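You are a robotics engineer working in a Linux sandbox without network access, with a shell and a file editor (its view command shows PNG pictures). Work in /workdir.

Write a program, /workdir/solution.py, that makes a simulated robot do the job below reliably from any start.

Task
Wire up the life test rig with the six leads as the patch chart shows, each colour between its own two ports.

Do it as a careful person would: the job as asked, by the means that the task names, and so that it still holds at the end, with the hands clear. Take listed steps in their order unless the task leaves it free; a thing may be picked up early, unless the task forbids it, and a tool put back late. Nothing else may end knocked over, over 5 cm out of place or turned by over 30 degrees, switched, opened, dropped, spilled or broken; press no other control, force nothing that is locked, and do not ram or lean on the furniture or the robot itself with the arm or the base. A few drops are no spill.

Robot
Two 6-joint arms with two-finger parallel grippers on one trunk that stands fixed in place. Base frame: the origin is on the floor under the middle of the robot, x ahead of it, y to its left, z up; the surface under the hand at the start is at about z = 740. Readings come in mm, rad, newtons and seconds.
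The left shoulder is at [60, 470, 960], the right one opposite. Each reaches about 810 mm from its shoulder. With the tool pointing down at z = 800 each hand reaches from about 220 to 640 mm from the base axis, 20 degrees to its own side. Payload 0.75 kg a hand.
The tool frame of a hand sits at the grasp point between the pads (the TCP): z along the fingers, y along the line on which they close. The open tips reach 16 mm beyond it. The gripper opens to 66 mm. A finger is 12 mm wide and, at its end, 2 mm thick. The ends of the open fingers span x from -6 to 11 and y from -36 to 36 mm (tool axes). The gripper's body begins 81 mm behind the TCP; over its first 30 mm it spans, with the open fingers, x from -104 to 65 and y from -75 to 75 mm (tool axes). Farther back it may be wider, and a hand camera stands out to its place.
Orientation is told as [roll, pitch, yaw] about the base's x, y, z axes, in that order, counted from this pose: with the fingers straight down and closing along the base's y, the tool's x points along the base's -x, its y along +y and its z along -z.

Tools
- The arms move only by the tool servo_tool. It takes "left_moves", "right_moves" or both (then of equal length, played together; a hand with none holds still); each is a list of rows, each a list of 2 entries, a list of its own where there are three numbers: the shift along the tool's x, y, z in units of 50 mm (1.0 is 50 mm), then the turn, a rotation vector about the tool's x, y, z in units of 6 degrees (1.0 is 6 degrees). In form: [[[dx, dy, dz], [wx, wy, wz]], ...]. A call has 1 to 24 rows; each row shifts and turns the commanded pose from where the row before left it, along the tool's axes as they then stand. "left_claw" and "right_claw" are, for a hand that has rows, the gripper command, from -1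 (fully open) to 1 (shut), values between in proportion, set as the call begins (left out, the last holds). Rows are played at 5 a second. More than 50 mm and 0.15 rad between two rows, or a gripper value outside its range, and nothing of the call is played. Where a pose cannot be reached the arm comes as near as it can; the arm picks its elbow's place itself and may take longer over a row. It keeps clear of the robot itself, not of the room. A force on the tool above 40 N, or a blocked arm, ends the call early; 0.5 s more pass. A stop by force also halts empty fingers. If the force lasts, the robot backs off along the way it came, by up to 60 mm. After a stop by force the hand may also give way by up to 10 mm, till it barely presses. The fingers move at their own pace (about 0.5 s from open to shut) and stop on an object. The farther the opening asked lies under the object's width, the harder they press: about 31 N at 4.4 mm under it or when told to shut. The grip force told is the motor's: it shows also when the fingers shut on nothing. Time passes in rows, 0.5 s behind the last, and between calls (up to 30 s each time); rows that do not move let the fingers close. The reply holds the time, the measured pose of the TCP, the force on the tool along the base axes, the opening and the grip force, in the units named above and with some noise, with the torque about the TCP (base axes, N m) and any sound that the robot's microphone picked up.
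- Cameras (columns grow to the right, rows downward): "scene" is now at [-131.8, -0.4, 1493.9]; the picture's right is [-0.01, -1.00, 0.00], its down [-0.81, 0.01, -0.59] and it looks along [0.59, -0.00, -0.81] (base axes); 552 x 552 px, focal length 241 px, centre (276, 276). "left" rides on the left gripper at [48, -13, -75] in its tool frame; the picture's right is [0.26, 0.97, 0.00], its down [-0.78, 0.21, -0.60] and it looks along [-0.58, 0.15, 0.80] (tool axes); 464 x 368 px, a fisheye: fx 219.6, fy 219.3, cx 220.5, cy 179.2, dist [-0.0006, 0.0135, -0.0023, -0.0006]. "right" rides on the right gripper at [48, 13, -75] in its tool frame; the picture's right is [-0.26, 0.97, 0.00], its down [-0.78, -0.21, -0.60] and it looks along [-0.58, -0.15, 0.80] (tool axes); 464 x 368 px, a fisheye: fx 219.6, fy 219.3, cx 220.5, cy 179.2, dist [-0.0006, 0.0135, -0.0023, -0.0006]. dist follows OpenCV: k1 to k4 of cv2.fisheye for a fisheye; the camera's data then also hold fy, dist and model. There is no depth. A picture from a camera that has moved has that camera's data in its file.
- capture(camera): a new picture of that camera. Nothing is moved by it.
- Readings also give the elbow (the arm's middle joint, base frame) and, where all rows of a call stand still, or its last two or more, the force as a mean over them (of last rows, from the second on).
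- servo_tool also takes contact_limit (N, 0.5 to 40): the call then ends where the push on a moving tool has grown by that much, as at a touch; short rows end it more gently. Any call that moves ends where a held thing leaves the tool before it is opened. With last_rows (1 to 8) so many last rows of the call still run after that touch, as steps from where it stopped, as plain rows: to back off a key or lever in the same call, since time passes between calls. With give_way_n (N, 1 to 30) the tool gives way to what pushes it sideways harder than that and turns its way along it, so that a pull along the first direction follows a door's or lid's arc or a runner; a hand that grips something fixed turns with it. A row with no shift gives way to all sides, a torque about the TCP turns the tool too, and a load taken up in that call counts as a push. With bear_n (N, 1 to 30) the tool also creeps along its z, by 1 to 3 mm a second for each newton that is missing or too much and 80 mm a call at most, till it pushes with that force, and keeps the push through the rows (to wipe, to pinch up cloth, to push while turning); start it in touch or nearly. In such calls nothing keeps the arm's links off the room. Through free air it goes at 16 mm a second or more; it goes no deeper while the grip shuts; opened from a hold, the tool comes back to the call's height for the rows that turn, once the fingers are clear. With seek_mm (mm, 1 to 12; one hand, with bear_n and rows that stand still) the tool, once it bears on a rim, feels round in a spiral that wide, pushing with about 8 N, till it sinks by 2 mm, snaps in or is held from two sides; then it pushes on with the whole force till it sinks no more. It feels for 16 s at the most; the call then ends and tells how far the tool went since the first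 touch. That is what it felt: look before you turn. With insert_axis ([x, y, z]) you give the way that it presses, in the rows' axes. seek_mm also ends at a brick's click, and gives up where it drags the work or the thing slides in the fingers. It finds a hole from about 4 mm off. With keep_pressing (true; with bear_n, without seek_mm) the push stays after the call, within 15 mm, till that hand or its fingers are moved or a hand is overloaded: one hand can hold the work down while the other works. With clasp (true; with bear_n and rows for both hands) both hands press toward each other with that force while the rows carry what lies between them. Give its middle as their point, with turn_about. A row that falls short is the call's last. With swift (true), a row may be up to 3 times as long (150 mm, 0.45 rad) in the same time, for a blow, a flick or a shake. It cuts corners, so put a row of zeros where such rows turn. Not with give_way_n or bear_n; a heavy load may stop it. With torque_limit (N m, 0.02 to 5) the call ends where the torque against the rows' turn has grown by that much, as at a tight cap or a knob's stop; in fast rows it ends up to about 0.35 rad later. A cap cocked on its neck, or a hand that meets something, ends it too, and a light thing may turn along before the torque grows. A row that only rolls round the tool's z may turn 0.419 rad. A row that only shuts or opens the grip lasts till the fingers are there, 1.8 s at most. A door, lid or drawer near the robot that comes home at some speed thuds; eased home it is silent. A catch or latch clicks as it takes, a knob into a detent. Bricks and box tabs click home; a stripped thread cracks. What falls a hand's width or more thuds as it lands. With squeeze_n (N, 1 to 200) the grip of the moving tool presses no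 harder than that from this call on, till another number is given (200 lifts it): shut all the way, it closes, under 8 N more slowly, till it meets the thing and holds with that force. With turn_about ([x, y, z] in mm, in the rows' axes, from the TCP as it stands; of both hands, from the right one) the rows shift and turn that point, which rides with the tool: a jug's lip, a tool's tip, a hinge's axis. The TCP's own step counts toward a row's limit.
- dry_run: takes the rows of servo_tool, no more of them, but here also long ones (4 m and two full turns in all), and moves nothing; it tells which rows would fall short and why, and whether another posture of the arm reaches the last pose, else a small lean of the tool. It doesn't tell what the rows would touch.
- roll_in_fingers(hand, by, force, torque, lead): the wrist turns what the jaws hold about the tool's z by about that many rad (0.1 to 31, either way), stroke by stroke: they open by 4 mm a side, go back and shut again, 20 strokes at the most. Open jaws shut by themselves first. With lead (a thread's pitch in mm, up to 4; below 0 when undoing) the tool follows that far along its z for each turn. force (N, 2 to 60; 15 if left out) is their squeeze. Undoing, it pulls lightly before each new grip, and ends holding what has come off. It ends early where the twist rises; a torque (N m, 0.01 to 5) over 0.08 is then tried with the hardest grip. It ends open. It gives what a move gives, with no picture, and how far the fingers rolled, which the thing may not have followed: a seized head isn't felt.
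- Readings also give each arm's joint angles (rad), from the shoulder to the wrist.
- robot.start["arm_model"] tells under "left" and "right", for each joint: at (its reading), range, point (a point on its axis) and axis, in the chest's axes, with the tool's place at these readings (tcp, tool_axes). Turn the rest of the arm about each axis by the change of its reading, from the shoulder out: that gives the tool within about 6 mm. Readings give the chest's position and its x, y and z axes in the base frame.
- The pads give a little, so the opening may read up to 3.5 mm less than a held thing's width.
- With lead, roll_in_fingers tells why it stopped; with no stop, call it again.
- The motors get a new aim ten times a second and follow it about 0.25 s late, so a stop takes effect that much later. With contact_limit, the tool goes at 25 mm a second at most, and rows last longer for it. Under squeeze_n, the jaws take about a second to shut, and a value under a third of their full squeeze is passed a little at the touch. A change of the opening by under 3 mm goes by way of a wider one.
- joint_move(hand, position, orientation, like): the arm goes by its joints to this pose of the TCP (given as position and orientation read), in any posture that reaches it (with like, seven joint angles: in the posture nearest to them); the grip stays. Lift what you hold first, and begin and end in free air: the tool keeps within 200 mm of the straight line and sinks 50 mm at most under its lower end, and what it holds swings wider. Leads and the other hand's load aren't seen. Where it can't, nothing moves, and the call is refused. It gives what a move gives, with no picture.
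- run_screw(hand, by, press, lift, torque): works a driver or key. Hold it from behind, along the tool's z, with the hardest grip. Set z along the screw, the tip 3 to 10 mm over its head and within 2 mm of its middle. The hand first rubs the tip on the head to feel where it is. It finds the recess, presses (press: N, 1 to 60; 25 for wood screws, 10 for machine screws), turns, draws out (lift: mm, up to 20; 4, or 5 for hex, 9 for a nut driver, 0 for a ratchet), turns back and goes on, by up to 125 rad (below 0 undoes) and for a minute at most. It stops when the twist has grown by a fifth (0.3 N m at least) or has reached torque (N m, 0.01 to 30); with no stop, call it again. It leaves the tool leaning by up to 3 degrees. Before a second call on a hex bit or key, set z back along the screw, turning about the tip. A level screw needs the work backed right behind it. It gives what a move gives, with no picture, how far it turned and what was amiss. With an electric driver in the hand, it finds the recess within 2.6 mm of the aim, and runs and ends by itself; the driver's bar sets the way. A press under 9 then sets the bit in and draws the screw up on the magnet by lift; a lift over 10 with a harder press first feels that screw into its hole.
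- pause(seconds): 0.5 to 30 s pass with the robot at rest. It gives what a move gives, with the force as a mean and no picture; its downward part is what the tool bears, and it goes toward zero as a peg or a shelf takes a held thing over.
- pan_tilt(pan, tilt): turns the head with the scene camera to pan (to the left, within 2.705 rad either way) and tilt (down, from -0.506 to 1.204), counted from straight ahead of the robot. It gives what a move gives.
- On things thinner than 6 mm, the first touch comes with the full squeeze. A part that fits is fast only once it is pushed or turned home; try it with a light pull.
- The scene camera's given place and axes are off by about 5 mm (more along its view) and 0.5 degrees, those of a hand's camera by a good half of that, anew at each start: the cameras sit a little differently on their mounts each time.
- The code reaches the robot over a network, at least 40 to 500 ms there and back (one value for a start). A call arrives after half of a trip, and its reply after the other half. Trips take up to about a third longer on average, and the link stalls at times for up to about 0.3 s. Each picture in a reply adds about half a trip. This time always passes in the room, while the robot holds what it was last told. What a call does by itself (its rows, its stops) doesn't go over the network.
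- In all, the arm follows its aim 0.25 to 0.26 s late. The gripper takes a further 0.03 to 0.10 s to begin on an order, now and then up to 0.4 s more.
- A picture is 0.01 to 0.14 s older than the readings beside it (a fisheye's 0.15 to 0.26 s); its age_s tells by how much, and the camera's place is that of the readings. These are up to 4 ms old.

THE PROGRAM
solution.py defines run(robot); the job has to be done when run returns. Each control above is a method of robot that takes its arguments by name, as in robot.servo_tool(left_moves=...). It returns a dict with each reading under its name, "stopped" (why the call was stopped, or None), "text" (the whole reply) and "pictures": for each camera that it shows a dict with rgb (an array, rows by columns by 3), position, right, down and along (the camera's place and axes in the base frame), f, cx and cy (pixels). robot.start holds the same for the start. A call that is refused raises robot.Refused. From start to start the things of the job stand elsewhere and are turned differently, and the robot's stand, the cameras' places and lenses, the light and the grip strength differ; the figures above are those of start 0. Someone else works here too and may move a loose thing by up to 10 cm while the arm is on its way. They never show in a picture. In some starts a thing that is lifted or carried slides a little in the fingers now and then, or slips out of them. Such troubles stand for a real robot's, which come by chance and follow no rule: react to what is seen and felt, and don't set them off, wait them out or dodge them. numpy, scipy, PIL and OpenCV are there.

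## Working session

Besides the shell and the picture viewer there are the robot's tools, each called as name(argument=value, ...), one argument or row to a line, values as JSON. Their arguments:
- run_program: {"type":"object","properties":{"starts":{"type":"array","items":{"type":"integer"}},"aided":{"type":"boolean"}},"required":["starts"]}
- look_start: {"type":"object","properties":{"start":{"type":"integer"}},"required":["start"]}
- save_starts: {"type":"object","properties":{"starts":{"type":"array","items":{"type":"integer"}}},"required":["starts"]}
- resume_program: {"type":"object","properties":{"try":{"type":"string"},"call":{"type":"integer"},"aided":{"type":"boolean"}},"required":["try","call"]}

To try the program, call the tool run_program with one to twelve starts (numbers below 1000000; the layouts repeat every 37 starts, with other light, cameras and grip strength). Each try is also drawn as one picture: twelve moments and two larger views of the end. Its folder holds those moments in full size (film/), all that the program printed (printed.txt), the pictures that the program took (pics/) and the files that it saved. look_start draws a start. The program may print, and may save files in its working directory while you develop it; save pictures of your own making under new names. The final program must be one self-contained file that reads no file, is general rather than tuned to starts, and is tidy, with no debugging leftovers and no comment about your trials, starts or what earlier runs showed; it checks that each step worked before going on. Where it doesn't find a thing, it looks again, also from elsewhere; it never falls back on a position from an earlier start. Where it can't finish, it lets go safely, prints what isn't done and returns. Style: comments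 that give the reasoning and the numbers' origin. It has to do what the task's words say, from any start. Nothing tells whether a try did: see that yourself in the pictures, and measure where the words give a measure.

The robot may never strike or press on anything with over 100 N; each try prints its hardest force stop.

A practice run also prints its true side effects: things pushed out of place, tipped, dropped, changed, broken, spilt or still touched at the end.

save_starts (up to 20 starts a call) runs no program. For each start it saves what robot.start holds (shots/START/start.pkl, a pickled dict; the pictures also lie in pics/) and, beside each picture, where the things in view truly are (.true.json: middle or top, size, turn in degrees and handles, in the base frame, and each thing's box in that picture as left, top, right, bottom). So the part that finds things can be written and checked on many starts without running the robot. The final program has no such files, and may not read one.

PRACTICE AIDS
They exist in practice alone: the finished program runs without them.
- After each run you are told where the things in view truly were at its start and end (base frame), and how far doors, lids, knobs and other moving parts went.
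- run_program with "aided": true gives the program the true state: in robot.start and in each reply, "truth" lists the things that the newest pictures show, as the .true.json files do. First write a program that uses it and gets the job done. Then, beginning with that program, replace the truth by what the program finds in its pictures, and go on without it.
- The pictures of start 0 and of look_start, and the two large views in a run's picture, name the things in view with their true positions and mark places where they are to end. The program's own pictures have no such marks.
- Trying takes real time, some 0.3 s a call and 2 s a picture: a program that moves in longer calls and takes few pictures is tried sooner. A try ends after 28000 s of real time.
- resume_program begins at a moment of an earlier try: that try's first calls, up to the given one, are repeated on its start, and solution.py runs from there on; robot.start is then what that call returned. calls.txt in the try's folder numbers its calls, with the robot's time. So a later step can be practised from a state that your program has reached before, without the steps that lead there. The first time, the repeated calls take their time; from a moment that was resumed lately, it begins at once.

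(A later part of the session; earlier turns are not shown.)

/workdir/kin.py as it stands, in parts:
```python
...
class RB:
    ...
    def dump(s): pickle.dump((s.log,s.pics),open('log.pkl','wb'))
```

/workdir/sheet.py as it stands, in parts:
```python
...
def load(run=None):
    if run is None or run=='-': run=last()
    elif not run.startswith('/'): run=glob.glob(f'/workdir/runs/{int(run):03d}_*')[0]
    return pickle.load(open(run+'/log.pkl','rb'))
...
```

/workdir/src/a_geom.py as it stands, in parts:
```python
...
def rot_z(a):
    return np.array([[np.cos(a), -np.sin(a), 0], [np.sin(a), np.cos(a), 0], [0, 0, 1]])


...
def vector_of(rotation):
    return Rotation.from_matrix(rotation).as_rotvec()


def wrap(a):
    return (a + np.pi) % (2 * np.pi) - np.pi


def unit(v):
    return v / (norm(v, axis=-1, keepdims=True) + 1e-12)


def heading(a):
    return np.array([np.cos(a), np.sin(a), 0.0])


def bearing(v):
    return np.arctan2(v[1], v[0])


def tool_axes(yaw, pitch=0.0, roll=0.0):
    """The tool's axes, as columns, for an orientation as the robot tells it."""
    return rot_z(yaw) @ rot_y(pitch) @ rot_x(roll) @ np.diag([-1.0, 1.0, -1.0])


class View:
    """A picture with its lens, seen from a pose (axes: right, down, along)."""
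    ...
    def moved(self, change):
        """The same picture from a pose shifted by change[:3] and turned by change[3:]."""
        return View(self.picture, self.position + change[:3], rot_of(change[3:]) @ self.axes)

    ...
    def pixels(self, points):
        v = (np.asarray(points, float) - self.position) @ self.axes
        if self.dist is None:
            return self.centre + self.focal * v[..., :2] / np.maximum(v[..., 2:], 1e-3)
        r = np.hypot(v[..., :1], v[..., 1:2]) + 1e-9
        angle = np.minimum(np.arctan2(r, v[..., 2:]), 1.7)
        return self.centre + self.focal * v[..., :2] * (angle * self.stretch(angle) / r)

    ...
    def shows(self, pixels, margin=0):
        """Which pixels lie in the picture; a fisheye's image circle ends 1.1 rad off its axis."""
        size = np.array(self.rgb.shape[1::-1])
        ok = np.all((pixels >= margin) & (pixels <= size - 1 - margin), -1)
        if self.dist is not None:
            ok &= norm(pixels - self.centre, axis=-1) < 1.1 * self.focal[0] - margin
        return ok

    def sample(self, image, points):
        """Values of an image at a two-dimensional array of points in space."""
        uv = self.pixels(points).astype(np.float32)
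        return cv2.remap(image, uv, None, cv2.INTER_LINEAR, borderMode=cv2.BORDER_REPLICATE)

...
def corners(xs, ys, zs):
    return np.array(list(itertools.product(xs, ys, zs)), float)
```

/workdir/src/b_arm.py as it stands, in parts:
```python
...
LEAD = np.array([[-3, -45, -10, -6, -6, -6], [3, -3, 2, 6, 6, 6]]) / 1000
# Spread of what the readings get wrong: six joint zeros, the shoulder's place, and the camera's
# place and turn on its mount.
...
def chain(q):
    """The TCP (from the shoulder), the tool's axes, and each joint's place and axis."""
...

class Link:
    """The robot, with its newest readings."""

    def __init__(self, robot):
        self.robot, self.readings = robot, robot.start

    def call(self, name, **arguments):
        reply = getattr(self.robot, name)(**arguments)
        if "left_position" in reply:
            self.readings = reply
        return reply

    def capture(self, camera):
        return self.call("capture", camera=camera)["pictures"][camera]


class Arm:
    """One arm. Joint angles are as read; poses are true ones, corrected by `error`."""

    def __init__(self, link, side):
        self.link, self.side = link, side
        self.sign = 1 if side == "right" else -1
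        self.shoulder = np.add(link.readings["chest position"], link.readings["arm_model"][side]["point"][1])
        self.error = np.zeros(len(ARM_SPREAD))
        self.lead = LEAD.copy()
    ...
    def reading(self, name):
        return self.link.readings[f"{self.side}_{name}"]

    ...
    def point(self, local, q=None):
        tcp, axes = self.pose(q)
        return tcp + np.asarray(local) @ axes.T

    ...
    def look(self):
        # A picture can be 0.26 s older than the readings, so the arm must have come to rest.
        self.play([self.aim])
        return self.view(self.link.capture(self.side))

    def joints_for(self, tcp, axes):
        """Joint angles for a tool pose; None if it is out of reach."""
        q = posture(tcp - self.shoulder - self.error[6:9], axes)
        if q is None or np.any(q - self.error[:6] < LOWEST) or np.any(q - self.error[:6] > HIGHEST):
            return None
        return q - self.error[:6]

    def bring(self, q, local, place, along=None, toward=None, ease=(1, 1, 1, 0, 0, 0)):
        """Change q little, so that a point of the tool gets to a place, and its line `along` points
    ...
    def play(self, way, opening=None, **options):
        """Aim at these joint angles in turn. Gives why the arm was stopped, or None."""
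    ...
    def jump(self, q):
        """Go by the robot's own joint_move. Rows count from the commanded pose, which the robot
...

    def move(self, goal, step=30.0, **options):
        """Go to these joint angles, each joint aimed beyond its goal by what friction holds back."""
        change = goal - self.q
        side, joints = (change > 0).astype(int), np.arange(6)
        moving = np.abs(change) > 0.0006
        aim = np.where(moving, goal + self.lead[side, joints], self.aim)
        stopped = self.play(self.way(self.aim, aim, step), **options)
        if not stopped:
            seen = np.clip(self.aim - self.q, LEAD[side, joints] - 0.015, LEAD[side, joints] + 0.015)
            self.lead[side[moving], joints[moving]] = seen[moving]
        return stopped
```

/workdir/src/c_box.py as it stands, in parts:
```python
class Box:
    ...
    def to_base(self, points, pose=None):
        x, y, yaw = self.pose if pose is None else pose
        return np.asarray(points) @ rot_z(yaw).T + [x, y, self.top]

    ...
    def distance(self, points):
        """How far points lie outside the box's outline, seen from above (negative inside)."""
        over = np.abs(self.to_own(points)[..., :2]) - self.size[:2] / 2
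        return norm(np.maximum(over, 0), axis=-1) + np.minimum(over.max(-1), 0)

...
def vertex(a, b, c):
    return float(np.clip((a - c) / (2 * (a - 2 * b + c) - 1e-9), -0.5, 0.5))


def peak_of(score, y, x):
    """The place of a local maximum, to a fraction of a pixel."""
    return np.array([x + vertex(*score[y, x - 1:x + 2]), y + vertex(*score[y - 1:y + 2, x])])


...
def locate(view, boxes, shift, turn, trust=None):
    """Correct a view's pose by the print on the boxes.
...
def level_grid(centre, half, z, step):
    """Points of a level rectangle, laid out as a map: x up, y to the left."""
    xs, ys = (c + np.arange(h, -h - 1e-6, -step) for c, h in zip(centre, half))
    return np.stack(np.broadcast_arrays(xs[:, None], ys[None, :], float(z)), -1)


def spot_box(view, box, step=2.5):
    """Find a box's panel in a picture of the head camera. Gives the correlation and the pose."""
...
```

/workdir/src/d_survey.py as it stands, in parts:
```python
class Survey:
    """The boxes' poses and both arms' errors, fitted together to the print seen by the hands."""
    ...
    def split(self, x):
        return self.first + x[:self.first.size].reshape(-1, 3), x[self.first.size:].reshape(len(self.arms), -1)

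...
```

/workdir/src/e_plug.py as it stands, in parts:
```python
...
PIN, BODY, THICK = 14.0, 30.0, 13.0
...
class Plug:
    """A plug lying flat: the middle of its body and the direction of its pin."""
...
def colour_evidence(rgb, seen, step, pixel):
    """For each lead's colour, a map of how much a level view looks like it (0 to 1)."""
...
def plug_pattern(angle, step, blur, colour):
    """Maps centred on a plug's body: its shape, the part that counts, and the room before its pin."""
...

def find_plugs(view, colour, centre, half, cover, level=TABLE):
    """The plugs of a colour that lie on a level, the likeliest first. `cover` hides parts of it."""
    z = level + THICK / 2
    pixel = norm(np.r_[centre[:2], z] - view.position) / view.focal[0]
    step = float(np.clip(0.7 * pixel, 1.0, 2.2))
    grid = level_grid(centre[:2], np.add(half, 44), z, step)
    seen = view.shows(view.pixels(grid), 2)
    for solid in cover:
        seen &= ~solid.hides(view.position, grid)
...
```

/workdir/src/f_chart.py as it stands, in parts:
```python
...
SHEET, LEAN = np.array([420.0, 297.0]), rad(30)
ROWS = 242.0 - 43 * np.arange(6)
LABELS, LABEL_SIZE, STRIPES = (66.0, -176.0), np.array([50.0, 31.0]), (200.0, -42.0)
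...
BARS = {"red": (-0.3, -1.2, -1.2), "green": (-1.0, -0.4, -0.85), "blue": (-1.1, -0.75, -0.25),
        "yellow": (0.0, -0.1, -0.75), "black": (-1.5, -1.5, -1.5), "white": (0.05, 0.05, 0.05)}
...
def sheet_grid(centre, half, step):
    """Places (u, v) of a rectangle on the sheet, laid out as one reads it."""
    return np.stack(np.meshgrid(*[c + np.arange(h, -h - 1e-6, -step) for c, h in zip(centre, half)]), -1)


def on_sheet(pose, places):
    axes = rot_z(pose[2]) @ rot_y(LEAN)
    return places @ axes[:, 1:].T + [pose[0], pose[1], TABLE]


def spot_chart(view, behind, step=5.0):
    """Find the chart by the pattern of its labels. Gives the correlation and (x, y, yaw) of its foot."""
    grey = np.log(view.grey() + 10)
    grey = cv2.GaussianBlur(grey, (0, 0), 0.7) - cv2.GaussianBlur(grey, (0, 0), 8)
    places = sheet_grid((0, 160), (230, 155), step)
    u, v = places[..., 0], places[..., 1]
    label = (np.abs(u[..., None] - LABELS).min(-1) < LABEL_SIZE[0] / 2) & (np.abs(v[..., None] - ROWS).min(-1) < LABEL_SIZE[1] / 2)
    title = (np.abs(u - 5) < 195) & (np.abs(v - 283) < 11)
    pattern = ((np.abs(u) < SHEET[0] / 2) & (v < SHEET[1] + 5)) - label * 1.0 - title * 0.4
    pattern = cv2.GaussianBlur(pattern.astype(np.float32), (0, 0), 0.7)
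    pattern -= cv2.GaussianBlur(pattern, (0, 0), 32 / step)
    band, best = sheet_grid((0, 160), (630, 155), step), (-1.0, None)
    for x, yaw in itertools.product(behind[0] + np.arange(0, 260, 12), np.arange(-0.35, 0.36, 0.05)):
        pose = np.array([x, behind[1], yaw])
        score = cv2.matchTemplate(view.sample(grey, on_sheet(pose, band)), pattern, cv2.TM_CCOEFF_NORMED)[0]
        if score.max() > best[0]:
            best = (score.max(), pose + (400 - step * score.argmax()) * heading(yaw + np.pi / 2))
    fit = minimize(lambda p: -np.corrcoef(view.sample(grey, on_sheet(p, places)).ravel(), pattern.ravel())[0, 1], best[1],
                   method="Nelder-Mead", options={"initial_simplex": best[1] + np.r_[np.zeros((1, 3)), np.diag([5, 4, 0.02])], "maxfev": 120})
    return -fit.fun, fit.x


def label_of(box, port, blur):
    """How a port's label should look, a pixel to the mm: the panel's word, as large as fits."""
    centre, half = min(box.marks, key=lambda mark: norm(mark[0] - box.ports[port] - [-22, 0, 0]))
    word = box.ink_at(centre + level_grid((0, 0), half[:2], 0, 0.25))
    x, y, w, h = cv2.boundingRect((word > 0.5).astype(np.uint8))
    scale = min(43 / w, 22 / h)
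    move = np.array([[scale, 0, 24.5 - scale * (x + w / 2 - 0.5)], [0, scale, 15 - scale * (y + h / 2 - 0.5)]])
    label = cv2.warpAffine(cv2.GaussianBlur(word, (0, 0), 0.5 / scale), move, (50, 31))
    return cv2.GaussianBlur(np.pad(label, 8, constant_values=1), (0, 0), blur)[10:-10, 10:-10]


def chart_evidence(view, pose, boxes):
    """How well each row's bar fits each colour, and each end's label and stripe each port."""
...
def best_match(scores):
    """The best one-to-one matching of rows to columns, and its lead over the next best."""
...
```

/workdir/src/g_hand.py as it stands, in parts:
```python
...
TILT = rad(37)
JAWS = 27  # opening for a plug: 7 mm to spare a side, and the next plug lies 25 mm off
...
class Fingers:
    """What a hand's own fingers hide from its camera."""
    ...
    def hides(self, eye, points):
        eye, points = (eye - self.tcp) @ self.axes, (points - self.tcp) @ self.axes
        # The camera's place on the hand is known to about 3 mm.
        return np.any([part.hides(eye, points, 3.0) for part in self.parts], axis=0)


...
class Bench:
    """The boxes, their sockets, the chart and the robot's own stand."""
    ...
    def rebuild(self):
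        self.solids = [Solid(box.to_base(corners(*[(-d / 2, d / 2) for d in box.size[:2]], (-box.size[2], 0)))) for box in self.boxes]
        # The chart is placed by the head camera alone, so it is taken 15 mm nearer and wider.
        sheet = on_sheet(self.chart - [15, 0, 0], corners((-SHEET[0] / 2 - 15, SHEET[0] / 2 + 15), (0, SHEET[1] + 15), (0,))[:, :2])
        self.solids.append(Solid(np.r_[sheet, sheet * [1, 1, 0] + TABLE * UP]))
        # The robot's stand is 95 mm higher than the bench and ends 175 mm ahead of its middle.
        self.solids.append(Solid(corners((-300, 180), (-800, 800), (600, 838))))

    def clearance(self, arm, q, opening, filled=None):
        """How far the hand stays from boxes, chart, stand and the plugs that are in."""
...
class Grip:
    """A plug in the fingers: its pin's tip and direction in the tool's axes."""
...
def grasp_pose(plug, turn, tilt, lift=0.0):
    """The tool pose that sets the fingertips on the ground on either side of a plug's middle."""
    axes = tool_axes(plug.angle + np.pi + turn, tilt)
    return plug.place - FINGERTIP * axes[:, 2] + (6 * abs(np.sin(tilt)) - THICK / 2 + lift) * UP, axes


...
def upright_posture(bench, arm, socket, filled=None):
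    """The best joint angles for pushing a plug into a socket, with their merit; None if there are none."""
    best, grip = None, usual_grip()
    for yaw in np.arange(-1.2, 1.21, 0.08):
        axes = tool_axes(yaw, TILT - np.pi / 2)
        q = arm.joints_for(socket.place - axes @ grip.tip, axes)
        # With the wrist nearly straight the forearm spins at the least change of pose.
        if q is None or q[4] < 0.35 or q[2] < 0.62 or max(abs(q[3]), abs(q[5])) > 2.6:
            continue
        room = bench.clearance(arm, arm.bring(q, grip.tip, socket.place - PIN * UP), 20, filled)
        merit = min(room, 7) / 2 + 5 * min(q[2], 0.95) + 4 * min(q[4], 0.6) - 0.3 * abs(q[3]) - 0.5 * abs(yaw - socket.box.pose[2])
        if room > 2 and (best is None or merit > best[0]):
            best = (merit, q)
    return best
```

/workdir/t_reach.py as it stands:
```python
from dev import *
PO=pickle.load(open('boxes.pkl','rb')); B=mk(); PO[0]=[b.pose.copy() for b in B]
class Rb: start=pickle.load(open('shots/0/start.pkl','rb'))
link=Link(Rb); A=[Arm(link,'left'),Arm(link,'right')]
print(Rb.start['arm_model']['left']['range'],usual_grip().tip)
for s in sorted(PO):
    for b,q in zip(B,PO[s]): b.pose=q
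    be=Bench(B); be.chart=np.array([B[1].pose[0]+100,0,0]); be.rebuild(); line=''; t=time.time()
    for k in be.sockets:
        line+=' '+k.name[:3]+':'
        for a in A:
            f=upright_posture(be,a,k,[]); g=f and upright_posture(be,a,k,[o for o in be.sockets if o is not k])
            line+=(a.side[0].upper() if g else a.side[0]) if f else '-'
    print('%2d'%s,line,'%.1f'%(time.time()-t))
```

```bash
cd /workdir; python3 - <<'E'
s=open('src/g_hand.py').read()
s=s.replace('''        # With the wrist nearly straight the forearm spins at the least change of pose.
        if q is None or q[4] < 0.35 or q[2] < 0.62 or''','''        # With the wrist nearly straight the forearm spins at the least change of pose, and with
        # the elbow nearly straight its friction reads as 30 N.
        if q is None or q[4] < 0.35 or q[2] < 0.75 or''').replace("5 * min(q[2], 0.95)","4 * min(q[2], 1.1)")
open('src/g_hand.py','w').write(s)

s=open('src/e_plug.py').read()
a=s.index('def find_plugs(')
s=s[:a]+'''class Ground:
    """A level patch of a picture, as a map of the leads' colours. `cover` hides parts of it."""

    def __init__(self, view, centre, half, cover, level=TABLE):
        z = level + THICK / 2
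        self.pixel = norm(np.r_[centre[:2], z] - view.position) / view.focal[0]
        self.step = float(np.clip(0.7 * self.pixel, 1.0, 2.2))
        self.grid = level_grid(centre[:2], np.add(half, 44), z, self.step)
        self.seen = view.shows(view.pixels(self.grid), 2)
        coarse = self.grid[1::2, 1::2]
        hidden = np.any([solid.hides(view.position, coarse) for solid in cover], axis=0).astype(np.uint8)
        self.seen &= cv2.resize(hidden, self.seen.shape[::-1], interpolation=cv2.INTER_NEAREST) == 0
        self.seen[0, 0] = True
        self.evidence = colour_evidence(view.sample(view.rgb, self.grid).astype(np.float32), self.seen, self.step, self.pixel)

    def at(self, image, points):
        cells = (self.grid[0, 0, :2] - np.asarray(points)[..., :2]) / self.step
        return ndimage.map_coordinates(image, np.moveaxis(cells, -1, 0), order=1, mode="nearest")

    def clutter(self, points, blur, but=None):
        """How much of the ground round these points is covered by leads."""
        leads = np.max([m for colour, m in self.evidence.items() if colour != but], axis=0)
        return self.at(cv2.GaussianBlur(np.clip(2 * leads - 0.3, 0, 1), (0, 0), blur / self.step), points)

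    def plugs(self, colour):
        """The plugs of a colour that lie here, the likeliest first."""
        evidence, step = self.evidence[colour], self.step
        angles = np.arange(0, 2 * np.pi, rad(10))
        shape, mask, room = np.stack([plug_pattern(a, step, 0.5 + 0.55 * self.pixel, colour) for a in angles], -1)
        edge = int(44 // step)
        windows = [np.lib.stride_tricks.sliding_window_view(m, [2 * edge + 1] * 2) for m in (evidence, self.seen.astype(np.float32))]
        places = np.argwhere(cv2.GaussianBlur(evidence, (0, 0), 4 / step)[edge:-edge, edge:-edge] > 0.2)
        scores = np.zeros((len(angles), *evidence.shape), np.float32)
        for part in np.array_split(places, len(places) // 500 + 1):
            e, v = (w[part[:, 0], part[:, 1]].reshape(len(part), len(mask)) for w in windows)
            # Correlation over the seen part only. A match counts less if it is faint, if it is half
            # hidden, or if it goes on beyond the pin, as a cable or a crack does.
            count, sum_e, sum_s = v @ mask + 1, e @ mask, v @ (shape * mask)
            together = e @ (shape * mask) - sum_e * sum_s / count
            spread_e = np.maximum(e ** 2 @ mask - sum_e ** 2 / count, 0) + 0.002 * count
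            spread_s = np.maximum(v @ (shape ** 2 * mask) - sum_s ** 2 / count, 1)
            strength = np.maximum(together / spread_s, 1e-3)
            shown = np.minimum(sum_s / (shape * mask).sum(0), count / mask.sum(0) + 0.2)
            goes_on = e @ room / (v @ room + 1) / strength
            scores[:, part[:, 0] + edge, part[:, 1] + edge] = (
                together / np.sqrt(spread_e * spread_s) * np.minimum(strength / 0.45, 1) ** 0.5
                * np.minimum(shown + 0.1, 1) * np.clip(1.05 - 0.6 * goes_on, 0.7, 1)).T
        best, found = scores.max(0), []
        for y, x in np.argwhere((best == cv2.dilate(best, np.ones([2 * int(9 / step) + 1] * 2))) & (best > 0.45)):
            k = scores[:, y, x].argmax()
            around = scores[np.arange(k - 1, k + 2) % len(angles), y - 1:y + 2, x - 1:x + 2].max(axis=(1, 2))
            angle = angles[k] + rad(10) * vertex(*around)
            place = self.grid[0, 0] - step * np.r_[peak_of(best, y, x)[::-1], 0]
            found.append(Plug(colour, place, wrap(angle), float(best[y, x])))
        found.sort(key=lambda plug: -plug.score)
        # A weaker match that overlaps a plug is that plug's tail or pin.
        return [p for i, p in enumerate(found) if not any(
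            np.all(np.abs((p.place - o.place) @ rot_z(o.angle))[:2] < [32, 10]) for o in found[:i])]


def front_edge(view, start):
    """Where the bench's dark rim, or the robot's stand before it, ends the ground in front of x = start."""
    grid = level_grid((start - 160, 0), (160, 250), TABLE, 4.0)
    rows = np.median(view.sample(view.grey(), grid), axis=1)
    dark = np.flatnonzero(rows[4:] < 0.72 * rows[:-4])
    return grid[dark[0] + 3 if len(dark) else 20, 0, 0]
'''
open('src/e_plug.py','w').write(s)

s=open('src/f_chart.py').read()
a=s.index('def spot_chart('); b=s.index('def label_of(')
s=s[:a]+'''def chart_pattern(view, step=5.0):
    """The picture and the sheet's layout, both with even light taken out, and the layout's places."""
    grey = np.log(view.grey() + 10)
    places = sheet_grid((0, 160), (230, 155), step)
    u, v = places[..., 0], places[..., 1]
    label = (np.abs(u[..., None] - LABELS).min(-1) < LABEL_SIZE[0] / 2) & (np.abs(v[..., None] - ROWS).min(-1) < LABEL_SIZE[1] / 2)
    title = (np.abs(u - 5) < 195) & (np.abs(v - 283) < 11)
    pattern = ((np.abs(u) < SHEET[0] / 2) & (v < SHEET[1] + 5)) - label * 1.0 - title * 0.4
    pattern = cv2.GaussianBlur(pattern.astype(np.float32), (0, 0), 0.7)
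    return cv2.GaussianBlur(grey, (0, 0), 0.7) - cv2.GaussianBlur(grey, (0, 0), 8), pattern - cv2.GaussianBlur(pattern, (0, 0), 32 / step), places


def spot_chart(view, behind, step=5.0):
    """Find the chart by the pattern of its labels. Gives the correlation and (x, y, yaw) of its foot."""
    grey, pattern, places = chart_pattern(view, step)
    band, best = sheet_grid((0, 160), (630, 155), step), (-1.0, None)
    for x, yaw in itertools.product(behind[0] + np.arange(0, 260, 12), np.arange(-0.35, 0.36, 0.05)):
        pose = np.array([x, behind[1], yaw])
        score = cv2.matchTemplate(view.sample(grey, on_sheet(pose, band)), pattern, cv2.TM_CCOEFF_NORMED)[0]
        if score.max() > best[0]:
            best = (score.max(), pose + (400 - step * score.argmax()) * heading(yaw + np.pi / 2))
    fit = minimize(lambda p: -np.corrcoef(view.sample(grey, on_sheet(p, places)).ravel(), pattern.ravel())[0, 1], best[1],
                   method="Nelder-Mead", options={"initial_simplex": best[1] + np.r_[np.zeros((1, 3)), np.diag([5, 4, 0.02])], "maxfev": 120})
    return -fit.fun, fit.x


'''+s[b:]
open('src/f_chart.py','w').write(s)

s=open('src/b_arm.py').read()
a=s.index('class Link:'); b=s.index('class Arm:')
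s=s[:a]+'''class Trouble(Exception):
    """A step did not work out; the job goes on from a fresh look."""


class Link:
    """The robot, with its newest readings and a count of the snaps that it has heard."""

    def __init__(self, robot):
        self.robot, self.readings, self.snaps = robot, robot.start, 0

    def call(self, name, **arguments):
        try:
            reply = getattr(self.robot, name)(**arguments)
        except self.robot.Refused as refusal:
            raise Trouble(f"the robot refused {name}: {refusal}") from None
        if "left_position" in reply:
            self.readings = reply
        self.snaps += any(line.startswith("heard") and "snap" in line for line in reply.get("text", "").splitlines())
        return reply

    def capture(self, camera):
        return self.call("capture", camera=camera)["pictures"][camera]


'''+s[b:]
a=s.index('    def move(')
s=s[:a]+'''    def move(self, *goals, step=30.0, **options):
        """Go through these joint angles; at the last, each joint is aimed beyond its goal by what
        friction holds back. Gives why the arm was stopped, or None."""
        change = goals[-1] - ([self.q] + list(goals))[-2]
        side, joints = (change > 0).astype(int), np.arange(6)
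        moving = (np.abs(change) > 0.0006) | (len(goals) > 1)
        aims = [self.aim] + [q + self.lead.mean(0) for q in goals[:-1]] + [np.where(moving, goals[-1] + self.lead[side, joints], self.aim)]
        stopped = self.play([q for a, b in zip(aims, aims[1:]) for q in self.way(a, b, step)], **options)
        if not stopped:
            moving &= np.abs(change) > 0.01 * (len(goals) > 1)
            seen = np.clip(self.aim - self.q, LEAD[side, joints] - 0.015, LEAD[side, joints] + 0.015)
            self.lead[side[moving], joints[moving]] = seen[moving]
        return stopped

    def pushing(self, q, local, force):
        """The aim at which the arm, standing at q, puts this force (N) on a point of the tool."""
        tcp, axes, places, spins = chain(q)
        return q + np.cross(spins, tcp + axes @ local - places) @ force / 1000 / STIFFNESS

    def rest(self):
        """Aim where the arm stands, so that it stops pressing on what it touches."""
        self.lead = LEAD.copy()
        reach = norm(chain(self.q)[0][:2])
        return self.q + [0, -0.02 * reach / 650, -0.004, 0, 0, 0]
'''
s=s.replace('''# Spread of what the readings''','''STIFFNESS = np.array([130, 190, 400, 100, 130, 50.0])  # N m per rad, from how far pushed joints give
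# Spread of what the readings''')
open('src/b_arm.py','w').write(s)
E
cat > src/h_held.py <<'E'
def held_edges(grip, eye):
    """Points on the edges that the hand camera sees of a held plug, and whether each runs along it."""
    face = unit(np.cross([0, 1, 0], grip.along))
    near = np.sign(eye[1] - grip.tip[1])
    half = THICK / 2 - 0.3
    across = [(-PIN, t, half) for t in np.linspace(-5, 5, 9)] + [(-PIN - BODY, t, half) for t in (-5.5, -5, 5, 5.5)] + [(-0.4, t, 0.5) for t in (-0.6, 0, 0.6)]
    lengthwise = [(s, t, u) for s in np.linspace(-15.5, -21, 6) for t, u in ((near * half, -half + 1), (-near * half, half - 1))]
    lengthwise += [(s, t, 0) for s in np.linspace(-3, -10, 5) for t in (-2, 2)]
    points = grip.tip + np.array(across + lengthwise) @ np.array([grip.along, [0, 1, 0], face])
    return points, np.arange(len(points)) >= len(across)


def measure_grip(view, tcp, axes, grip, slack):
    """Where the plug sits in the fingers, from its edges. Gives the grip and how well it fits."""
    points, lengthwise = held_edges(grip, (view.position - tcp) @ axes)
    light = cv2.GaussianBlur(np.log(view.rgb.astype(np.float32) + 15), (0, 0), 0.8)
    slopes = [cv2.Sobel(light, cv2.CV_32F, 1 - k, k) / 8 for k in (0, 1)]
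    line = unit(np.diff(view.pixels(tcp + (grip.tip - np.outer([20, 0], grip.along)) @ axes.T), axis=0)[0])
    maps = [np.tanh(norm(slopes[0] * a + slopes[1] * b, axis=2) / 0.15).astype(np.float32) for a, b in (line, (-line[1], line[0]))]
    ds, dt = np.meshgrid(np.arange(-slack, slack + 0.1, 0.2), np.arange(-6, 6.1, 0.2))
    shifts = ds.reshape(-1, 1) * grip.along + dt.reshape(-1, 1) * np.array([0, 1, 0])
    where = tcp + (points + shifts[:, None]) @ axes.T
    score = np.where(lengthwise, view.sample(maps[1], where), view.sample(maps[0], where)).mean(1)
    best = np.argmax(score - 0.05 * (ds.ravel() / slack) ** 2)
    return Grip(grip.tip + shifts[best], grip.along), float(score[best])
E
cat > src/i_job.py <<'E'
# ---------------------------------------------------------------------------
# The job.
# ---------------------------------------------------------------------------
CRUISE = TABLE + 165  # a hanging pin passes over the plugs that are in, and the far plug stays on the bench
TETHER = 310.0  # how far from its other end a plug may be laid: the cable is 400 mm long
ALL_JOINTS = (1, 1, 1, 0.3, 1, 1)


class Job:
    def __init__(self, link, boxes):
        self.link, self.bench = link, Bench(boxes)
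        self.arms = [Arm(link, "left"), Arm(link, "right")]
        self.parked = set()
        self.head_shift = np.zeros(6)
        self.ground, self.front = None, None
        self.held = None

    def note(self, *words):
        pass

    # ---- moving about ----

    def park_pose(self, arm):
        # Above and beside the leads: out of the other arm's way and out of the head camera's view.
        return arm.joints_for(np.array([290.0, -500.0 * arm.sign, 1020.0]), tool_axes(0))

    def park(self, arm):
        if arm not in self.parked:
            self.travel(arm, self.park_pose(arm))
            self.parked.add(arm)

    def raised(self, arm, q):
        tcp, axes = arm.pose(q)
        if tcp[2] > CRUISE - 10:
            return []
        above = np.r_[tcp[:2], CRUISE]
        straight = arm.joints_for(above, axes)
        return [straight if straight is not None and norm(straight - q) < 0.9 else arm.bring(q, np.zeros(3), above)]

    def travel(self, arm, goal, opening=None):
        """Go up, across and down; by a nearer, higher place if the chart or the stand is in the way."""
        for other in self.arms:
            if other is not arm:
                self.park(other)
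        self.parked.discard(arm)
        width = int(max(arm.reading("opening"), opening or 0) / 4 + 1) * 4
        for _ in range(3):
            up, down = self.raised(arm, arm.q), self.raised(arm, goal)
            (a, a_axes), (b, b_axes) = arm.pose(), arm.pose(goal)
            middle = ((up or [arm.q])[0] + (down or [goal])[0]) / 2
            routes = [[goal]] * bool(norm((a - b)[:2]) < 40 and norm(vector_of(a_axes.T @ b_axes)) < 0.6) + [up + down + [goal]]
            routes += [up + [arm.bring(middle, np.zeros(3), np.r_[min(a[0], b[0]) - back, (a[1] + b[1]) / 2, CRUISE + 30])] + down + [goal] for back in (0, 90)]
            enough = min(25, *[self.bench.clearance(arm, q, width) - 3 for q in (arm.q, goal)])
            best = (-np.inf, None)
            for route in routes:
                room = min(self.bench.clearance(arm, q, width) for p, n in zip([arm.q] + route, route) for q in arm.way(p, n, 45))
                best = max(best, (room, route), key=lambda option: option[0])
                if room >= enough:
                    break
            if best[0] < min(enough, 0):
                raise Trouble("no free way for the hand")
            stopped = arm.move(*best[1], step=30 if self.held else 44, opening=opening)
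            if not stopped:
                return
            self.note("travel stopped", stopped)
            if self.held and arm.reading("opening") < 8:
                raise Trouble("the plug slipped out")
        raise Trouble(stopped)

    def vantage(self, arm, target, distance, pitches, turns):
        """Joint angles from which the hand camera sees a place past its own fingers; None if there are none."""
        camera, sight = np.array([48, 13 * arm.sign, -75]), unit(np.array([-0.2, 0, 1]))
        for pitch, turn in itertools.product(pitches, turns):
            axes = tool_axes(bearing(target - arm.shoulder) - arm.sign * rad(turn), rad(pitch))
            q = arm.joints_for(target - axes @ (camera + distance * sight), axes)
            if q is not None and q[2] > 0.75 and q[4] > 0.35 and self.bench.clearance(arm, q, 68) > 25:
                return q
        return None

    def overview(self):
        for arm in self.arms:
            self.park(arm)
        return View(self.link.capture("scene")).moved(self.head_shift)

    # ---- getting to know the bench ----

    def prepare(self):
        bench = self.bench
        for arm in self.arms:
            arm.jump(self.park_pose(arm))
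            self.parked.add(arm)
        self.link.call("pan_tilt", pan=0.0, tilt=0.94)
        self.link.call("pause", seconds=0.5)
        view = self.overview()
        for box in bench.boxes:
            score, box.pose = spot_box(view, box)
            self.note(box.name, score, box.pose)
        front, *rear = sorted(bench.boxes, key=lambda box: box.pose[0])
        score, bench.chart = spot_chart(view, np.mean([box.pose for box in rear], axis=0))
        self.front = front_edge(view, front.pose[0] - 75)
        self.note("chart", score, bench.chart, "front", self.front)
        bench.rebuild()
        colours, ports = chart_evidence(view, bench.chart, bench.boxes)
        for end, k in enumerate(best_match(ports)[0]):
            bench.sockets[k].colour = list(BARS)[best_match(colours)[0][end // 2]]
        self.survey = Survey(bench.boxes, self.arms)
        for arm in self.arms:
            near, far = sorted(rear, key=lambda box: arm.sign * box.pose[1])
            middles = [box.to_base(np.zeros(3)) for box in (front, near, far)]
            for target, pitches, turns in ((middles[0], (10, 0, -10, -20, -30), (45, 30)), (middles[1], (-10, -20, -30), (-10, 0)),
                                           ((middles[1] + middles[2]) / 2, (-45, -55), (25, 35, 15)), (middles[0], (-45, -55), (-25, -35, 0, 25))):
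                q = self.vantage(arm, target, 200, pitches, turns)
                if q is not None:
                    self.travel(arm, q, opening=66)
                    located = locate(arm.look(), bench.boxes, 8, 0.08)
                    self.note("survey", located and len(located[1]))
                    if located:
                        self.survey.add(arm, *located[:2])
                        self.survey.fit(5)
            q = self.vantage(arm, on_sheet(bench.chart, np.array([0, 170])), 380, (-70, -60, -80), (40, 30, 50))
            if q is not None:
                self.travel(arm, q)
                self.link.tag = "chart"
                arm.look()
        self.survey.fit()
        self.head_shift[:2] = np.mean([box.pose for box in bench.boxes] - self.survey.first, axis=0)[:2]
        bench.chart[:2] += self.head_shift[:2]
        bench.rebuild()
        self.note("boxes", [box.pose for box in bench.boxes], "shift", self.head_shift[:2], [arm.error for arm in self.arms])

    # ---- finding and taking a plug ----

    def inspect(self, colour, place, arms):
        """The plugs of a colour round a place, as a hand sees them from close by, and that ground."""
        for pitch, arm in itertools.product((10, -5, -20, -35), arms):
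            q = self.vantage(arm, place, 215, (pitch,), (0, 30, -30))
            if q is not None:
                self.travel(arm, q, opening=66)
                ground = Ground(arm.look(), place, (75, 75), self.bench.solids + [Fingers(arm)], place[2] - THICK / 2)
                plugs = ground.plugs(colour)
                self.note("inspect", arm.side, place, [(p.place, round(p.angle, 2), round(p.score, 2)) for p in plugs])
                return [plug for plug in plugs if plug.score > 0.6], ground
        return [], None

    def search(self, colour, hint):
        """Give the plugs of a colour, one close look after another."""
        if hint:
            yield self.inspect(colour, *hint)
        self.ground = Ground(self.overview(), (450, 30), (260, 600), self.bench.solids)
        candidates, tried = self.ground.plugs(colour), []
        self.note("scene", colour, [(p.place, round(p.angle, 2), round(p.score, 2)) for p in candidates[:6]])
        for candidate in candidates[:8]:
            if all(norm(candidate.place - place) > 50 for place in tried):
                tried.append(candidate.place)
                yield self.inspect(colour, candidate.place, sorted(self.arms, key=lambda arm: norm(arm.shoulder - candidate.place)))

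    def grasp_room(self, arm, plug, turn, tilt):
        """How much room the hand has for this grasp; negative if it has none."""
        low, high = (arm.joints_for(*grasp_pose(plug, turn, tilt, lift)) for lift in (0, 40))
        if low is None or high is None or min(low[2], high[2]) < 0.7:
            return -1.0
        return min(self.bench.clearance(arm, q, JAWS) for q in (low, high)) - 3

    def staging(self, plug, grasps, takers, socket):
        """Where to lay a plug so that an arm that reaches its socket can take it properly."""
        grid = level_grid(((self.front + 45 + 560) / 2, 40), ((560 - self.front - 45) / 2, 440), TABLE + THICK / 2, 20.0).reshape(-1, 3)
        room = np.min([box.distance(grid) for box in self.bench.boxes], axis=0)
        anchors = [s.place for s in self.bench.sockets if s.filled and s.colour == plug.colour]
        fits = room > 32
        for anchor in anchors:
            fits &= norm(grid - anchor, axis=1) < TETHER
        grid, room = grid[fits], room[fits]
        cost = 0.3 * norm(grid - socket.place, axis=1) + 0.6 * norm(grid - plug.place, axis=1) + 3 * np.maximum(70 - room, 0)
        cost += 600 * self.ground.clutter(grid, 20, plug.colour)
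        angles = np.arange(-np.pi, np.pi, np.pi / 8)
        # The cable trails behind, so a plug lies best with its pin the way it was carried.
        way = grid - (plug.place - 60 * heading(plug.angle))
        cost = cost[:, None] + 50 * wrap(angles - np.arctan2(way[:, 1], way[:, 0])[:, None]) ** 2
        for k in np.argsort(cost, axis=None):
            laid = Plug(plug.colour, grid[k // len(angles)], angles[k % len(angles)], 1.0)
            for taker in takers:
                # The plug may settle a little off the place and angle at which it is let go.
                if all(self.grasp_room(taker, Plug(None, laid.place + shift * unit(laid.place - taker.shoulder) * [1, 1, 0], laid.angle + twist, 1), 0, TILT) > 4
                       for shift, twist in ((15, 0), (0, 0.25), (0, -0.25))):
                    for arm, turn, tilt in grasps:
                        if self.grasp_room(arm, laid, turn, tilt) > 4:
                            return (arm, turn, tilt), laid, taker
        return None

    def plan(self, plugs, ground, takers, socket):
        """Choose a plug and a grasp. Gives them with a place to lay it first, or with None to go straight on."""
        def merit(plug):
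            beside = plug.place + corners((-10, 0, 10), (-12, 0, 12), (0,)) @ rot_z(plug.angle).T
            return plug.score - 2 * ground.clutter(beside, 2, plug.colour).mean()

        direct = [(merit(plug) + 0.01 * min(room, 20) - 0.05 * k, plug, arm) for plug in plugs for k, arm in enumerate(takers)
                  for room in [self.grasp_room(arm, plug, 0, TILT)] if room > 0]
        if direct:
            _, plug, arm = max(direct, key=lambda option: option[0])
            return plug, (arm, 0, TILT), None, None
        for plug in sorted(plugs, key=merit, reverse=True):
            grasps = [(arm, turn, rad(tilt)) for turn in (0, np.pi) for tilt in (20, 0, 37, -20, -35) for arm in self.arms]
            grasps = [grasp for grasp in grasps if self.grasp_room(grasp[0], plug, *grasp[1:]) > 0]
            staged = grasps and self.staging(plug, grasps, takers, socket)
            if staged:
                return (plug, *staged)
        return None

    def grasp_joints(self, arm, plug, turn, tilt, lift):
        q = arm.joints_for(*grasp_pose(plug, turn, tilt, lift))
        if q is None:
            raise Trouble("the plug lies out of reach")
        return q

    def touch_down(self, arm, plug, turn, tilt):
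        """Lower the fingertips on to the ground, so that their height is certain, and stop pressing."""
        for lift in (20, 9):
            if arm.move(self.grasp_joints(arm, plug, turn, tilt, lift), step=15):
                raise Trouble("the hand met something")
        arm.move(self.grasp_joints(arm, plug, turn, tilt, -6), step=5)
        arm.play([arm.rest()])
        self.note("touch", (arm.pose()[0] - grasp_pose(plug, turn, tilt)[0]) @ rot_z(plug.angle))

    def pick(self, arm, plug, turn, tilt):
        for _ in range(3):
            self.travel(arm, self.grasp_joints(arm, plug, turn, tilt, 40), opening=JAWS)
            self.link.tag = "hover"
            seen = Ground(arm.look(), plug.place, (22, 22), self.bench.solids + [Fingers(arm)], plug.place[2] - THICK / 2).plugs(plug.colour)
            self.note("hover", [((p.place - plug.place) @ rot_z(plug.angle), round(wrap(p.angle - plug.angle), 2), round(p.score, 2)) for p in seen])
            if not seen:
                raise Trouble("the plug is gone")
            before, plug = plug, min(seen, key=lambda other: norm(other.place - plug.place))
            if self.grasp_room(arm, plug, turn, tilt) < -0.9:
                raise Trouble("the plug lies otherwise than it seemed")
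            if norm(plug.place - before.place) < 12 and abs(wrap(plug.angle - before.angle)) < 0.25:
                break
        self.touch_down(arm, plug, turn, tilt)
        self.held = (arm, turn, tilt)
        arm.play([arm.aim], opening=0)
        if not 10 < arm.reading("opening") < 14:
            raise Trouble(f"the fingers closed to {arm.reading('opening')} mm, not on a plug")
        tcp, axes = arm.pose()
        level, level_axes = grasp_pose(plug, turn, tilt)
        along = unit(heading(plug.angle) @ axes * [1, 0, 1])
        # The fingertips stand on the ground, which fixes the plug's height in the hand.
        tip = ((plug.tip - np.r_[tcp[:2], level[2]]) @ axes) * [1, 0, 1]
        grip = Grip(tip, along)
        if turn == 0 and tilt == TILT:
            self.link.tag = "grip"
            self.link.extra = (plug.colour, tcp, axes, grip)
            grip, fit = measure_grip(arm.look(), tcp, axes, grip, 6)
            self.note("grip", tip, grip.tip, grip.along, round(fit, 2))
        return grip

    def lay(self, arm, laid, turn, tilt):
        self.travel(arm, self.grasp_joints(arm, laid, turn, tilt, 40))
        self.touch_down(arm, laid, turn, tilt)
        arm.play([arm.aim], opening=JAWS)
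        self.held = None
        arm.move(self.grasp_joints(arm, laid, turn, tilt, 40), step=15)

    # ---- plugging in ----

    def sight(self, arm, socket, grip, slack=5):
        """Look at plug and panel together. Gives the grip, and the socket's place as the arm counts."""
        tcp, axes = arm.pose()
        self.link.extra = (socket.colour, tcp, axes, grip)
        view = arm.look()
        tcp, axes = arm.pose()
        located = locate(view, self.bench.boxes, 2, 0.015, socket.box)
        if not located or sum(f[0] is socket.box for f in located[1]) < 3:
            raise Trouble("the panel is not where it was")
        grip, fit = measure_grip(view, tcp, axes, grip, slack)
        goal = view.position + view.axes @ located[0].axes.T @ (socket.place - located[0].position)
        self.note("sight", len(located[1]), "goal", goal - socket.place, "tip", grip.tip, round(fit, 2), "tip-goal", arm.point(grip.tip) - goal)
        return grip, goal

    def line_up(self, arm, grip, goal):
        """Set turn and elbow so that the shoulder alone swings the pin into the hole.

        These joints stick and slip by several mm, but a stroke that is run again ends the same
        way, so the stroke is repeated with its end corrected by what it missed.
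        """
        aim, miss = arm.aim.copy(), arm.bring(arm.q, grip.tip, goal) - arm.q
        aim[[0, 2]] = (arm.q + miss + LEAD[1])[[0, 2]]
        for _ in range(6):
            back = aim - [0.014, 0, 0.026, 0, 0, 0]
            if arm.play([back, back, aim]):
                raise Trouble("the hand met something")
            miss = arm.bring(arm.q, grip.tip, goal) - arm.q
            self.note("stroke", miss[:3] * 1000)
            if abs(miss[0]) < 0.0009 and abs(miss[2]) < 0.0018:
                break
            aim[[0, 2]] += miss[[0, 2]]

    def press(self, arm, grip, goal):
        """Lower the pin and push, harder step by step, till the plug snaps in. Gives how deep it got."""
        snaps = self.link.snaps
        aim = arm.aim.copy()
        aim[0], aim[2] = arm.q[0], arm.q[2] - 0.004
        aim[1] += (arm.bring(arm.q, grip.tip, goal) - arm.q)[1] + 0.008
        arm.play([arm.aim + (aim - arm.aim) * t for t in (0.4, 0.7, 1)])
        entry = arm.point(grip.tip)
        self.note("entry", entry - goal)
        for force in (3, 6, 9, 12, 15):
            tip = arm.point(grip.tip)
            deeper = arm.bring(arm.q, grip.tip, np.r_[entry[:2], tip[2] - 3], grip.along, -UP, np.ones(6))
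            aim = arm.pushing(deeper, grip.tip, -force * UP) + [0, -0.007, -0.009, 0, 0, 0]
            stopped = arm.play([(arm.aim + aim) / 2, aim])
            depth = (goal - arm.point(grip.tip))[2]
            self.note("push", force, arm.point(grip.tip) - goal)
            if stopped or self.link.snaps > snaps or (force >= 6 and depth < 3):
                break
        return self.link.snaps > snaps, depth

    def insert(self, arm, socket, grip):
        q = upright_posture(self.bench, arm, socket)[1]

        def above(goal, height):
            seated = arm.bring(q, grip.tip, goal, grip.along, -UP, ALL_JOINTS)
            return seated - [0, height / norm((goal - arm.shoulder)[:2]), 0, 0, 0, 0]

        self.note("insert", str(socket), arm.side, q)
        self.travel(arm, above(socket.place, 22))
        self.link.tag = "high"
        grip, goal = self.sight(arm, socket, grip, 8)
        for attempt in range(5):
            arm.move(above(goal, 9), step=10)
            for _ in range(3):
                self.line_up(arm, grip, goal)
                self.link.tag = "low"
                grip, goal = self.sight(arm, socket, grip, 3)
                miss = arm.bring(arm.q, grip.tip, goal) - arm.q
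                if abs(miss[0]) < 0.0015 and abs(miss[2]) < 0.003:
                    break
            snapped, depth = self.press(arm, grip, goal)
            self.link.tag = f"pressed {snapped} {depth:.1f}"
            self.link.extra = (socket.colour, *arm.pose(), grip)
            self.link.capture(arm.side)
            arm.play([arm.rest()] * 2)
            if snapped:
                socket.filled = True
                self.release(arm)
                return
            tip = arm.point(grip.tip)
            arm.move(arm.bring(arm.q, grip.tip, np.r_[tip[:2], goal[2] + 6], grip.along, -UP, np.ones(6)), above(goal, 22), step=6)
            grip = Grip(grip.tip + (2.5, -5, 7.5, -10, 5)[attempt] * unit(grip.tip - [48, 13 * arm.sign, -75]), grip.along)
            self.link.tag = "high"
            grip, goal = self.sight(arm, socket, grip, 5)
        raise Trouble("the plug does not go in")

    def release(self, arm):
        """Open, and draw the fingers back along themselves so that they slide out from under the cable."""
        arm.play([arm.aim], opening=22)
        self.held = None
        tcp, axes = arm.pose()
        arm.move(arm.bring(arm.q, np.zeros(3), tcp - 40 * axes[:, 2] + 15 * UP), step=15)

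    # ---- the whole ----

    def connect(self, socket):
        postures = {arm: upright_posture(self.bench, arm, socket) for arm in self.arms}
        takers = sorted((arm for arm in self.arms if postures[arm]), key=lambda arm: -postures[arm][0])
        if not takers:
            raise Trouble("no arm reaches the port")
        hint = None
        for _ in range(4):
            plan = next(filter(None, (self.plan(plugs, ground, takers, socket) for plugs, ground in self.search(socket.colour, hint))), None)
            if not plan:
                raise Trouble("no plug to be had")
            plug, (arm, turn, tilt), laid, taker = plan
            self.note("plan", str(socket), arm.side, plug.place, round(plug.angle, 2), round(turn, 2), round(tilt, 2), laid and (laid.place, laid.angle, taker.side))
            grip = self.pick(arm, plug, turn, tilt)
            if not laid:
                return self.insert(arm, socket, grip)
            self.lay(arm, laid, turn, tilt)
            hint = (laid.place, [taker, arm])
        raise Trouble("the plug does not lie as it should")

    def let_go(self):
        if self.held:
            arm = self.held[0]
            self.held = None
            arm.play([arm.rest()], opening=JAWS)

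    def order(self):
        sockets = self.bench.sockets
        return [s for colour in self.colours for s in sorted((s for s in sockets if s.colour == colour), key=lambda s: s.place[0] + 0.2 * s.place[1])]

    def work(self):
        for socket in self.order():
            for _ in range(3):
                if not socket.filled:
                    self.note("==", str(socket))
                    try:
                        self.connect(socket)
                    except Trouble as trouble:
                        self.note("TROUBLE", trouble)
                        self.let_go()
        self.overview()
E
cat > dev.py <<'E'
import sys,time,pickle,glob,os,traceback
INK_SCALE=4
for f in sorted(glob.glob('/workdir/src/*.py')):
    exec(compile(open(f).read(),f,'exec'))
np.set_printoptions(precision=2,suppress=True,linewidth=250)
PN={'sample':['EARTH','FEED','A','B','C'],'battery':['EARTH','POS','NEG'],'counter':['COM','1','2','3']}
def mk(f='/workdir/tpl4.pkl'):
    T=pickle.load(open(f,'rb')); B=[]
    for n,o in T.items():
        b=Box(n,[o['D'],o['W'],o['H']],o['pitch'],o['row'],PN[n],o['ink']); b.pose=o['pose'].copy(); B.append(b)
    return B
def fmt(a):
    if isinstance(a,np.ndarray): return '('+' '.join(('%.0f' if abs(x)>=50 else '%.1f' if abs(x)>=3 else '%.2f')%x for x in a.ravel())+')'
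    if isinstance(a,(list,tuple)): return '['+' '.join(map(fmt,a))+']'
    if isinstance(a,(float,np.floating)): return '%.2f'%a
    return str(a)
class DevLink(Link):
    def __init__(s,robot):
        super().__init__(robot); s.n=0; s.pics=[]; s.tag=''; s.extra=None; s.f=open('log.txt','w'); s.pf=open('pics.pkl','wb'); s.job=None
    def say(s,*a): print(*map(fmt,a),file=s.f,flush=True)
    def call(s,name,**k):
        r=super().call(name,**k); s.n+=1
        if 'left_position' in r:
            ex=[l[:110] for l in r['text'].split('\n') if l.startswith('heard')]
            for h in('left','right'):
                if h+'_moves' in k or k.get('hand')==h:
                    s.say(f"    #{s.n} [{r['clock']}] {h[0]} n={len(k.get(h+'_moves',[]))}",np.array(r[h+'_position']),'F',np.array(r[h+'_ft_force']).round(),'op',r[h+'_opening'],('STOP '+r['stopped'][:110]) if r['stopped'] else '',ex or '')
        if name=='capture':
            p=dict(r['pictures'][k['camera']]); p['tag']=s.tag; p['cam']=k['camera']; p['truth']=r.get('truth'); p['state']={a:b for a,b in s.readings.items() if a not in('pictures','truth','text','arm_model')}
            p['extra']=s.extra and (*s.extra[:3],s.extra[3].tip,s.extra[3].along); j=s.job
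            if j:
                p['boxes']=[b.pose.copy() for b in j.bench.boxes]; p['chart']=j.bench.chart; p['filled']=[x.filled for x in j.bench.sockets]; p['job']=getattr(j,'now','')
                if k['camera']=='scene': v=View(p).moved(j.head_shift)
                else: a=j.arms[k['camera']=='right']; v=a.view(p); p['pose']=a.pose()
                p['view']=(v.position,v.axes)
            p['rgb']=cv2.imencode('.png',p['rgb'])[1]; pickle.dump(p,s.pf); s.pf.flush()
            s.pics.append(0); s.say(f'    #{s.n} pic',len(s.pics)-1,k['camera'],s.tag); s.tag=''; s.extra=None
        return r
    def __getstate__(s): return {}
class DevJob(Job):
    def note(s,*a):
        if a[0]=='==': s.now=a[1]; pickle.dump(s,open(f'state{s.link.n}.pkl','wb')) if not s.keep(s) else 0
        s.link.say(*a)
    @staticmethod
    def keep(s):
        st=dict(arms=[(a.error,a.lead,a.aim,a.shoulder) for a in s.arms],boxes=[b.pose for b in s.bench.boxes],chart=s.bench.chart,sockets=[(x.colour,x.filled) for x in s.bench.sockets],shift=s.head_shift,front=s.front,parked=[a in s.parked for a in s.arms])
        pickle.dump(st,open(f'state{s.link.n}.pkl','wb')); return True
def go(robot,colours,state=None):
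    link=DevLink(robot); t=time.process_time()
    if state:
        st=pickle.load(open(state,'rb'))
        if 'arm_model' not in link.readings: link.readings=dict(link.readings,arm_model=pickle.load(open('/workdir/shots/0/start.pkl','rb'))['arm_model'])
    job=DevJob(link,mk()); link.job=job; job.colours=colours
    try:
        if state:
            for a,x,p in zip(job.arms,st['arms'],st['parked']):
                a.error,a.lead,a.aim,a.shoulder=x
                if p: job.parked.add(a)
            for b,x in zip(job.bench.boxes,st['boxes']): b.pose=x
            for b,x in zip(job.bench.sockets,st['sockets']): b.colour,b.filled=x
            job.bench.chart,job.head_shift,job.front=st['chart'],st['shift'],st['front']; job.bench.rebuild()
        else: job.prepare()
        job.work()
    except BaseException: link.say('CRASH',traceback.format_exc())
    link.say('END',sum(x.filled for x in job.bench.sockets),'cpu',time.process_time()-t)
    print('filled',sum(x.filled for x in job.bench.sockets))
E
cat > solution.py <<'E'
import sys; sys.path.insert(0,'/workdir')
from dev import *
def run(robot): go(robot,['black','white','blue','yellow','red','green'])
E
cat > t_front.py <<'E'
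from dev import *
PO=pickle.load(open('boxes.pkl','rb'))
for s in range(1,13):
    V=View(pickle.load(open(f'runs/017_start{s}/log.pkl','rb'))[1][0]); print(s,PO[s][0][0].round(),front_edge(V,PO[s][0][0]-75).round(),end=' | ')
E
python3 t_front.py; python3 t_reach.py
```

```text
1 375.0 220.0 | 2 358.0 202.0 | 3 435.0 240.0 | 4 370.0 215.0 | 5 430.0 243.0 | 6 422.0 232.0 | 7 338.0 182.0 | 8 365.0 210.0 | 9 398.0 242.0 | 10 378.0 222.0 | 11 382.0 228.0 | 12 475.0 284.0 | [[-3.05433, 3.05433], [-1.81514, 1.22173], [0.0, 0.0], [0.03491, 3.10669], [-3.05433, 3.05433], [-1.8326, 2.19911], [-3.05433, 3.05433]] [24.9  -0.   31.15]
 0  EAR:LR FEE:LR A:LR B:LR C:lR EAR:LR POS:LR NEG:lR COM:-R 1:-R 2:-R 3:-R 1.7
 1  EAR:Lr FEE:LR A:LR B:LR C:LR EAR:L- POS:L- NEG:LR COM:LR 1:LR 2:LR 3:LR 2.0
 2  EAR:Lr FEE:LR A:LR B:LR C:LR EAR:L- POS:L- NEG:LR COM:LR 1:LR 2:LR 3:LR 1.7
 3  EAR:LR FEE:LR A:LR B:LR C:LR EAR:L- POS:L- NEG:L- COM:LR 1:LR 2:lR 3:-R 1.8
 4  EAR:LR FEE:LR A:LR B:LR C:LR EAR:L- POS:LR NEG:LR COM:LR 1:LR 2:LR 3:lR 1.9
 5  EAR:Lr FEE:LR A:LR B:LR C:LR EAR:L- POS:L- NEG:LR COM:LR 1:LR 2:-R 3:-R 1.5
 6  EAR:L- FEE:L- A:Lr B:LR C:LR EAR:L- POS:L- NEG:L- COM:L- 1:LR 2:LR 3:LR 1.6
 7  EAR:LR FEE:LR A:LR B:LR C:LR EAR:LR POS:LR NEG:LR COM:LR 1:LR 2:lR 3:-R 2.4
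 8  EAR:Lr FEE:LR A:LR B:LR C:LR EAR:L- POS:L- NEG:L- COM:LR 1:LR 2:LR 3:LR 2.1
 9  EAR:Lr FEE:LR A:LR B:LR C:LR EAR:L- POS:L- NEG:L- COM:LR 1:LR 2:LR 3:LR 2.2
10  EAR:LR FEE:LR A:LR B:LR C:LR EAR:L- POS:L- NEG:L- COM:LR 1:LR 2:LR 3:LR 2.2
11  EAR:Lr FEE:LR A:LR B:LR C:LR EAR:L- POS:L- NEG:LR COM:LR 1:LR 2:LR 3:LR 2.0
12  EAR:L- FEE:Lr A:LR B:LR C:LR EAR:L- POS:L- NEG:L- COM:L- 1:LR 2:LR 3:-R 1.5
```

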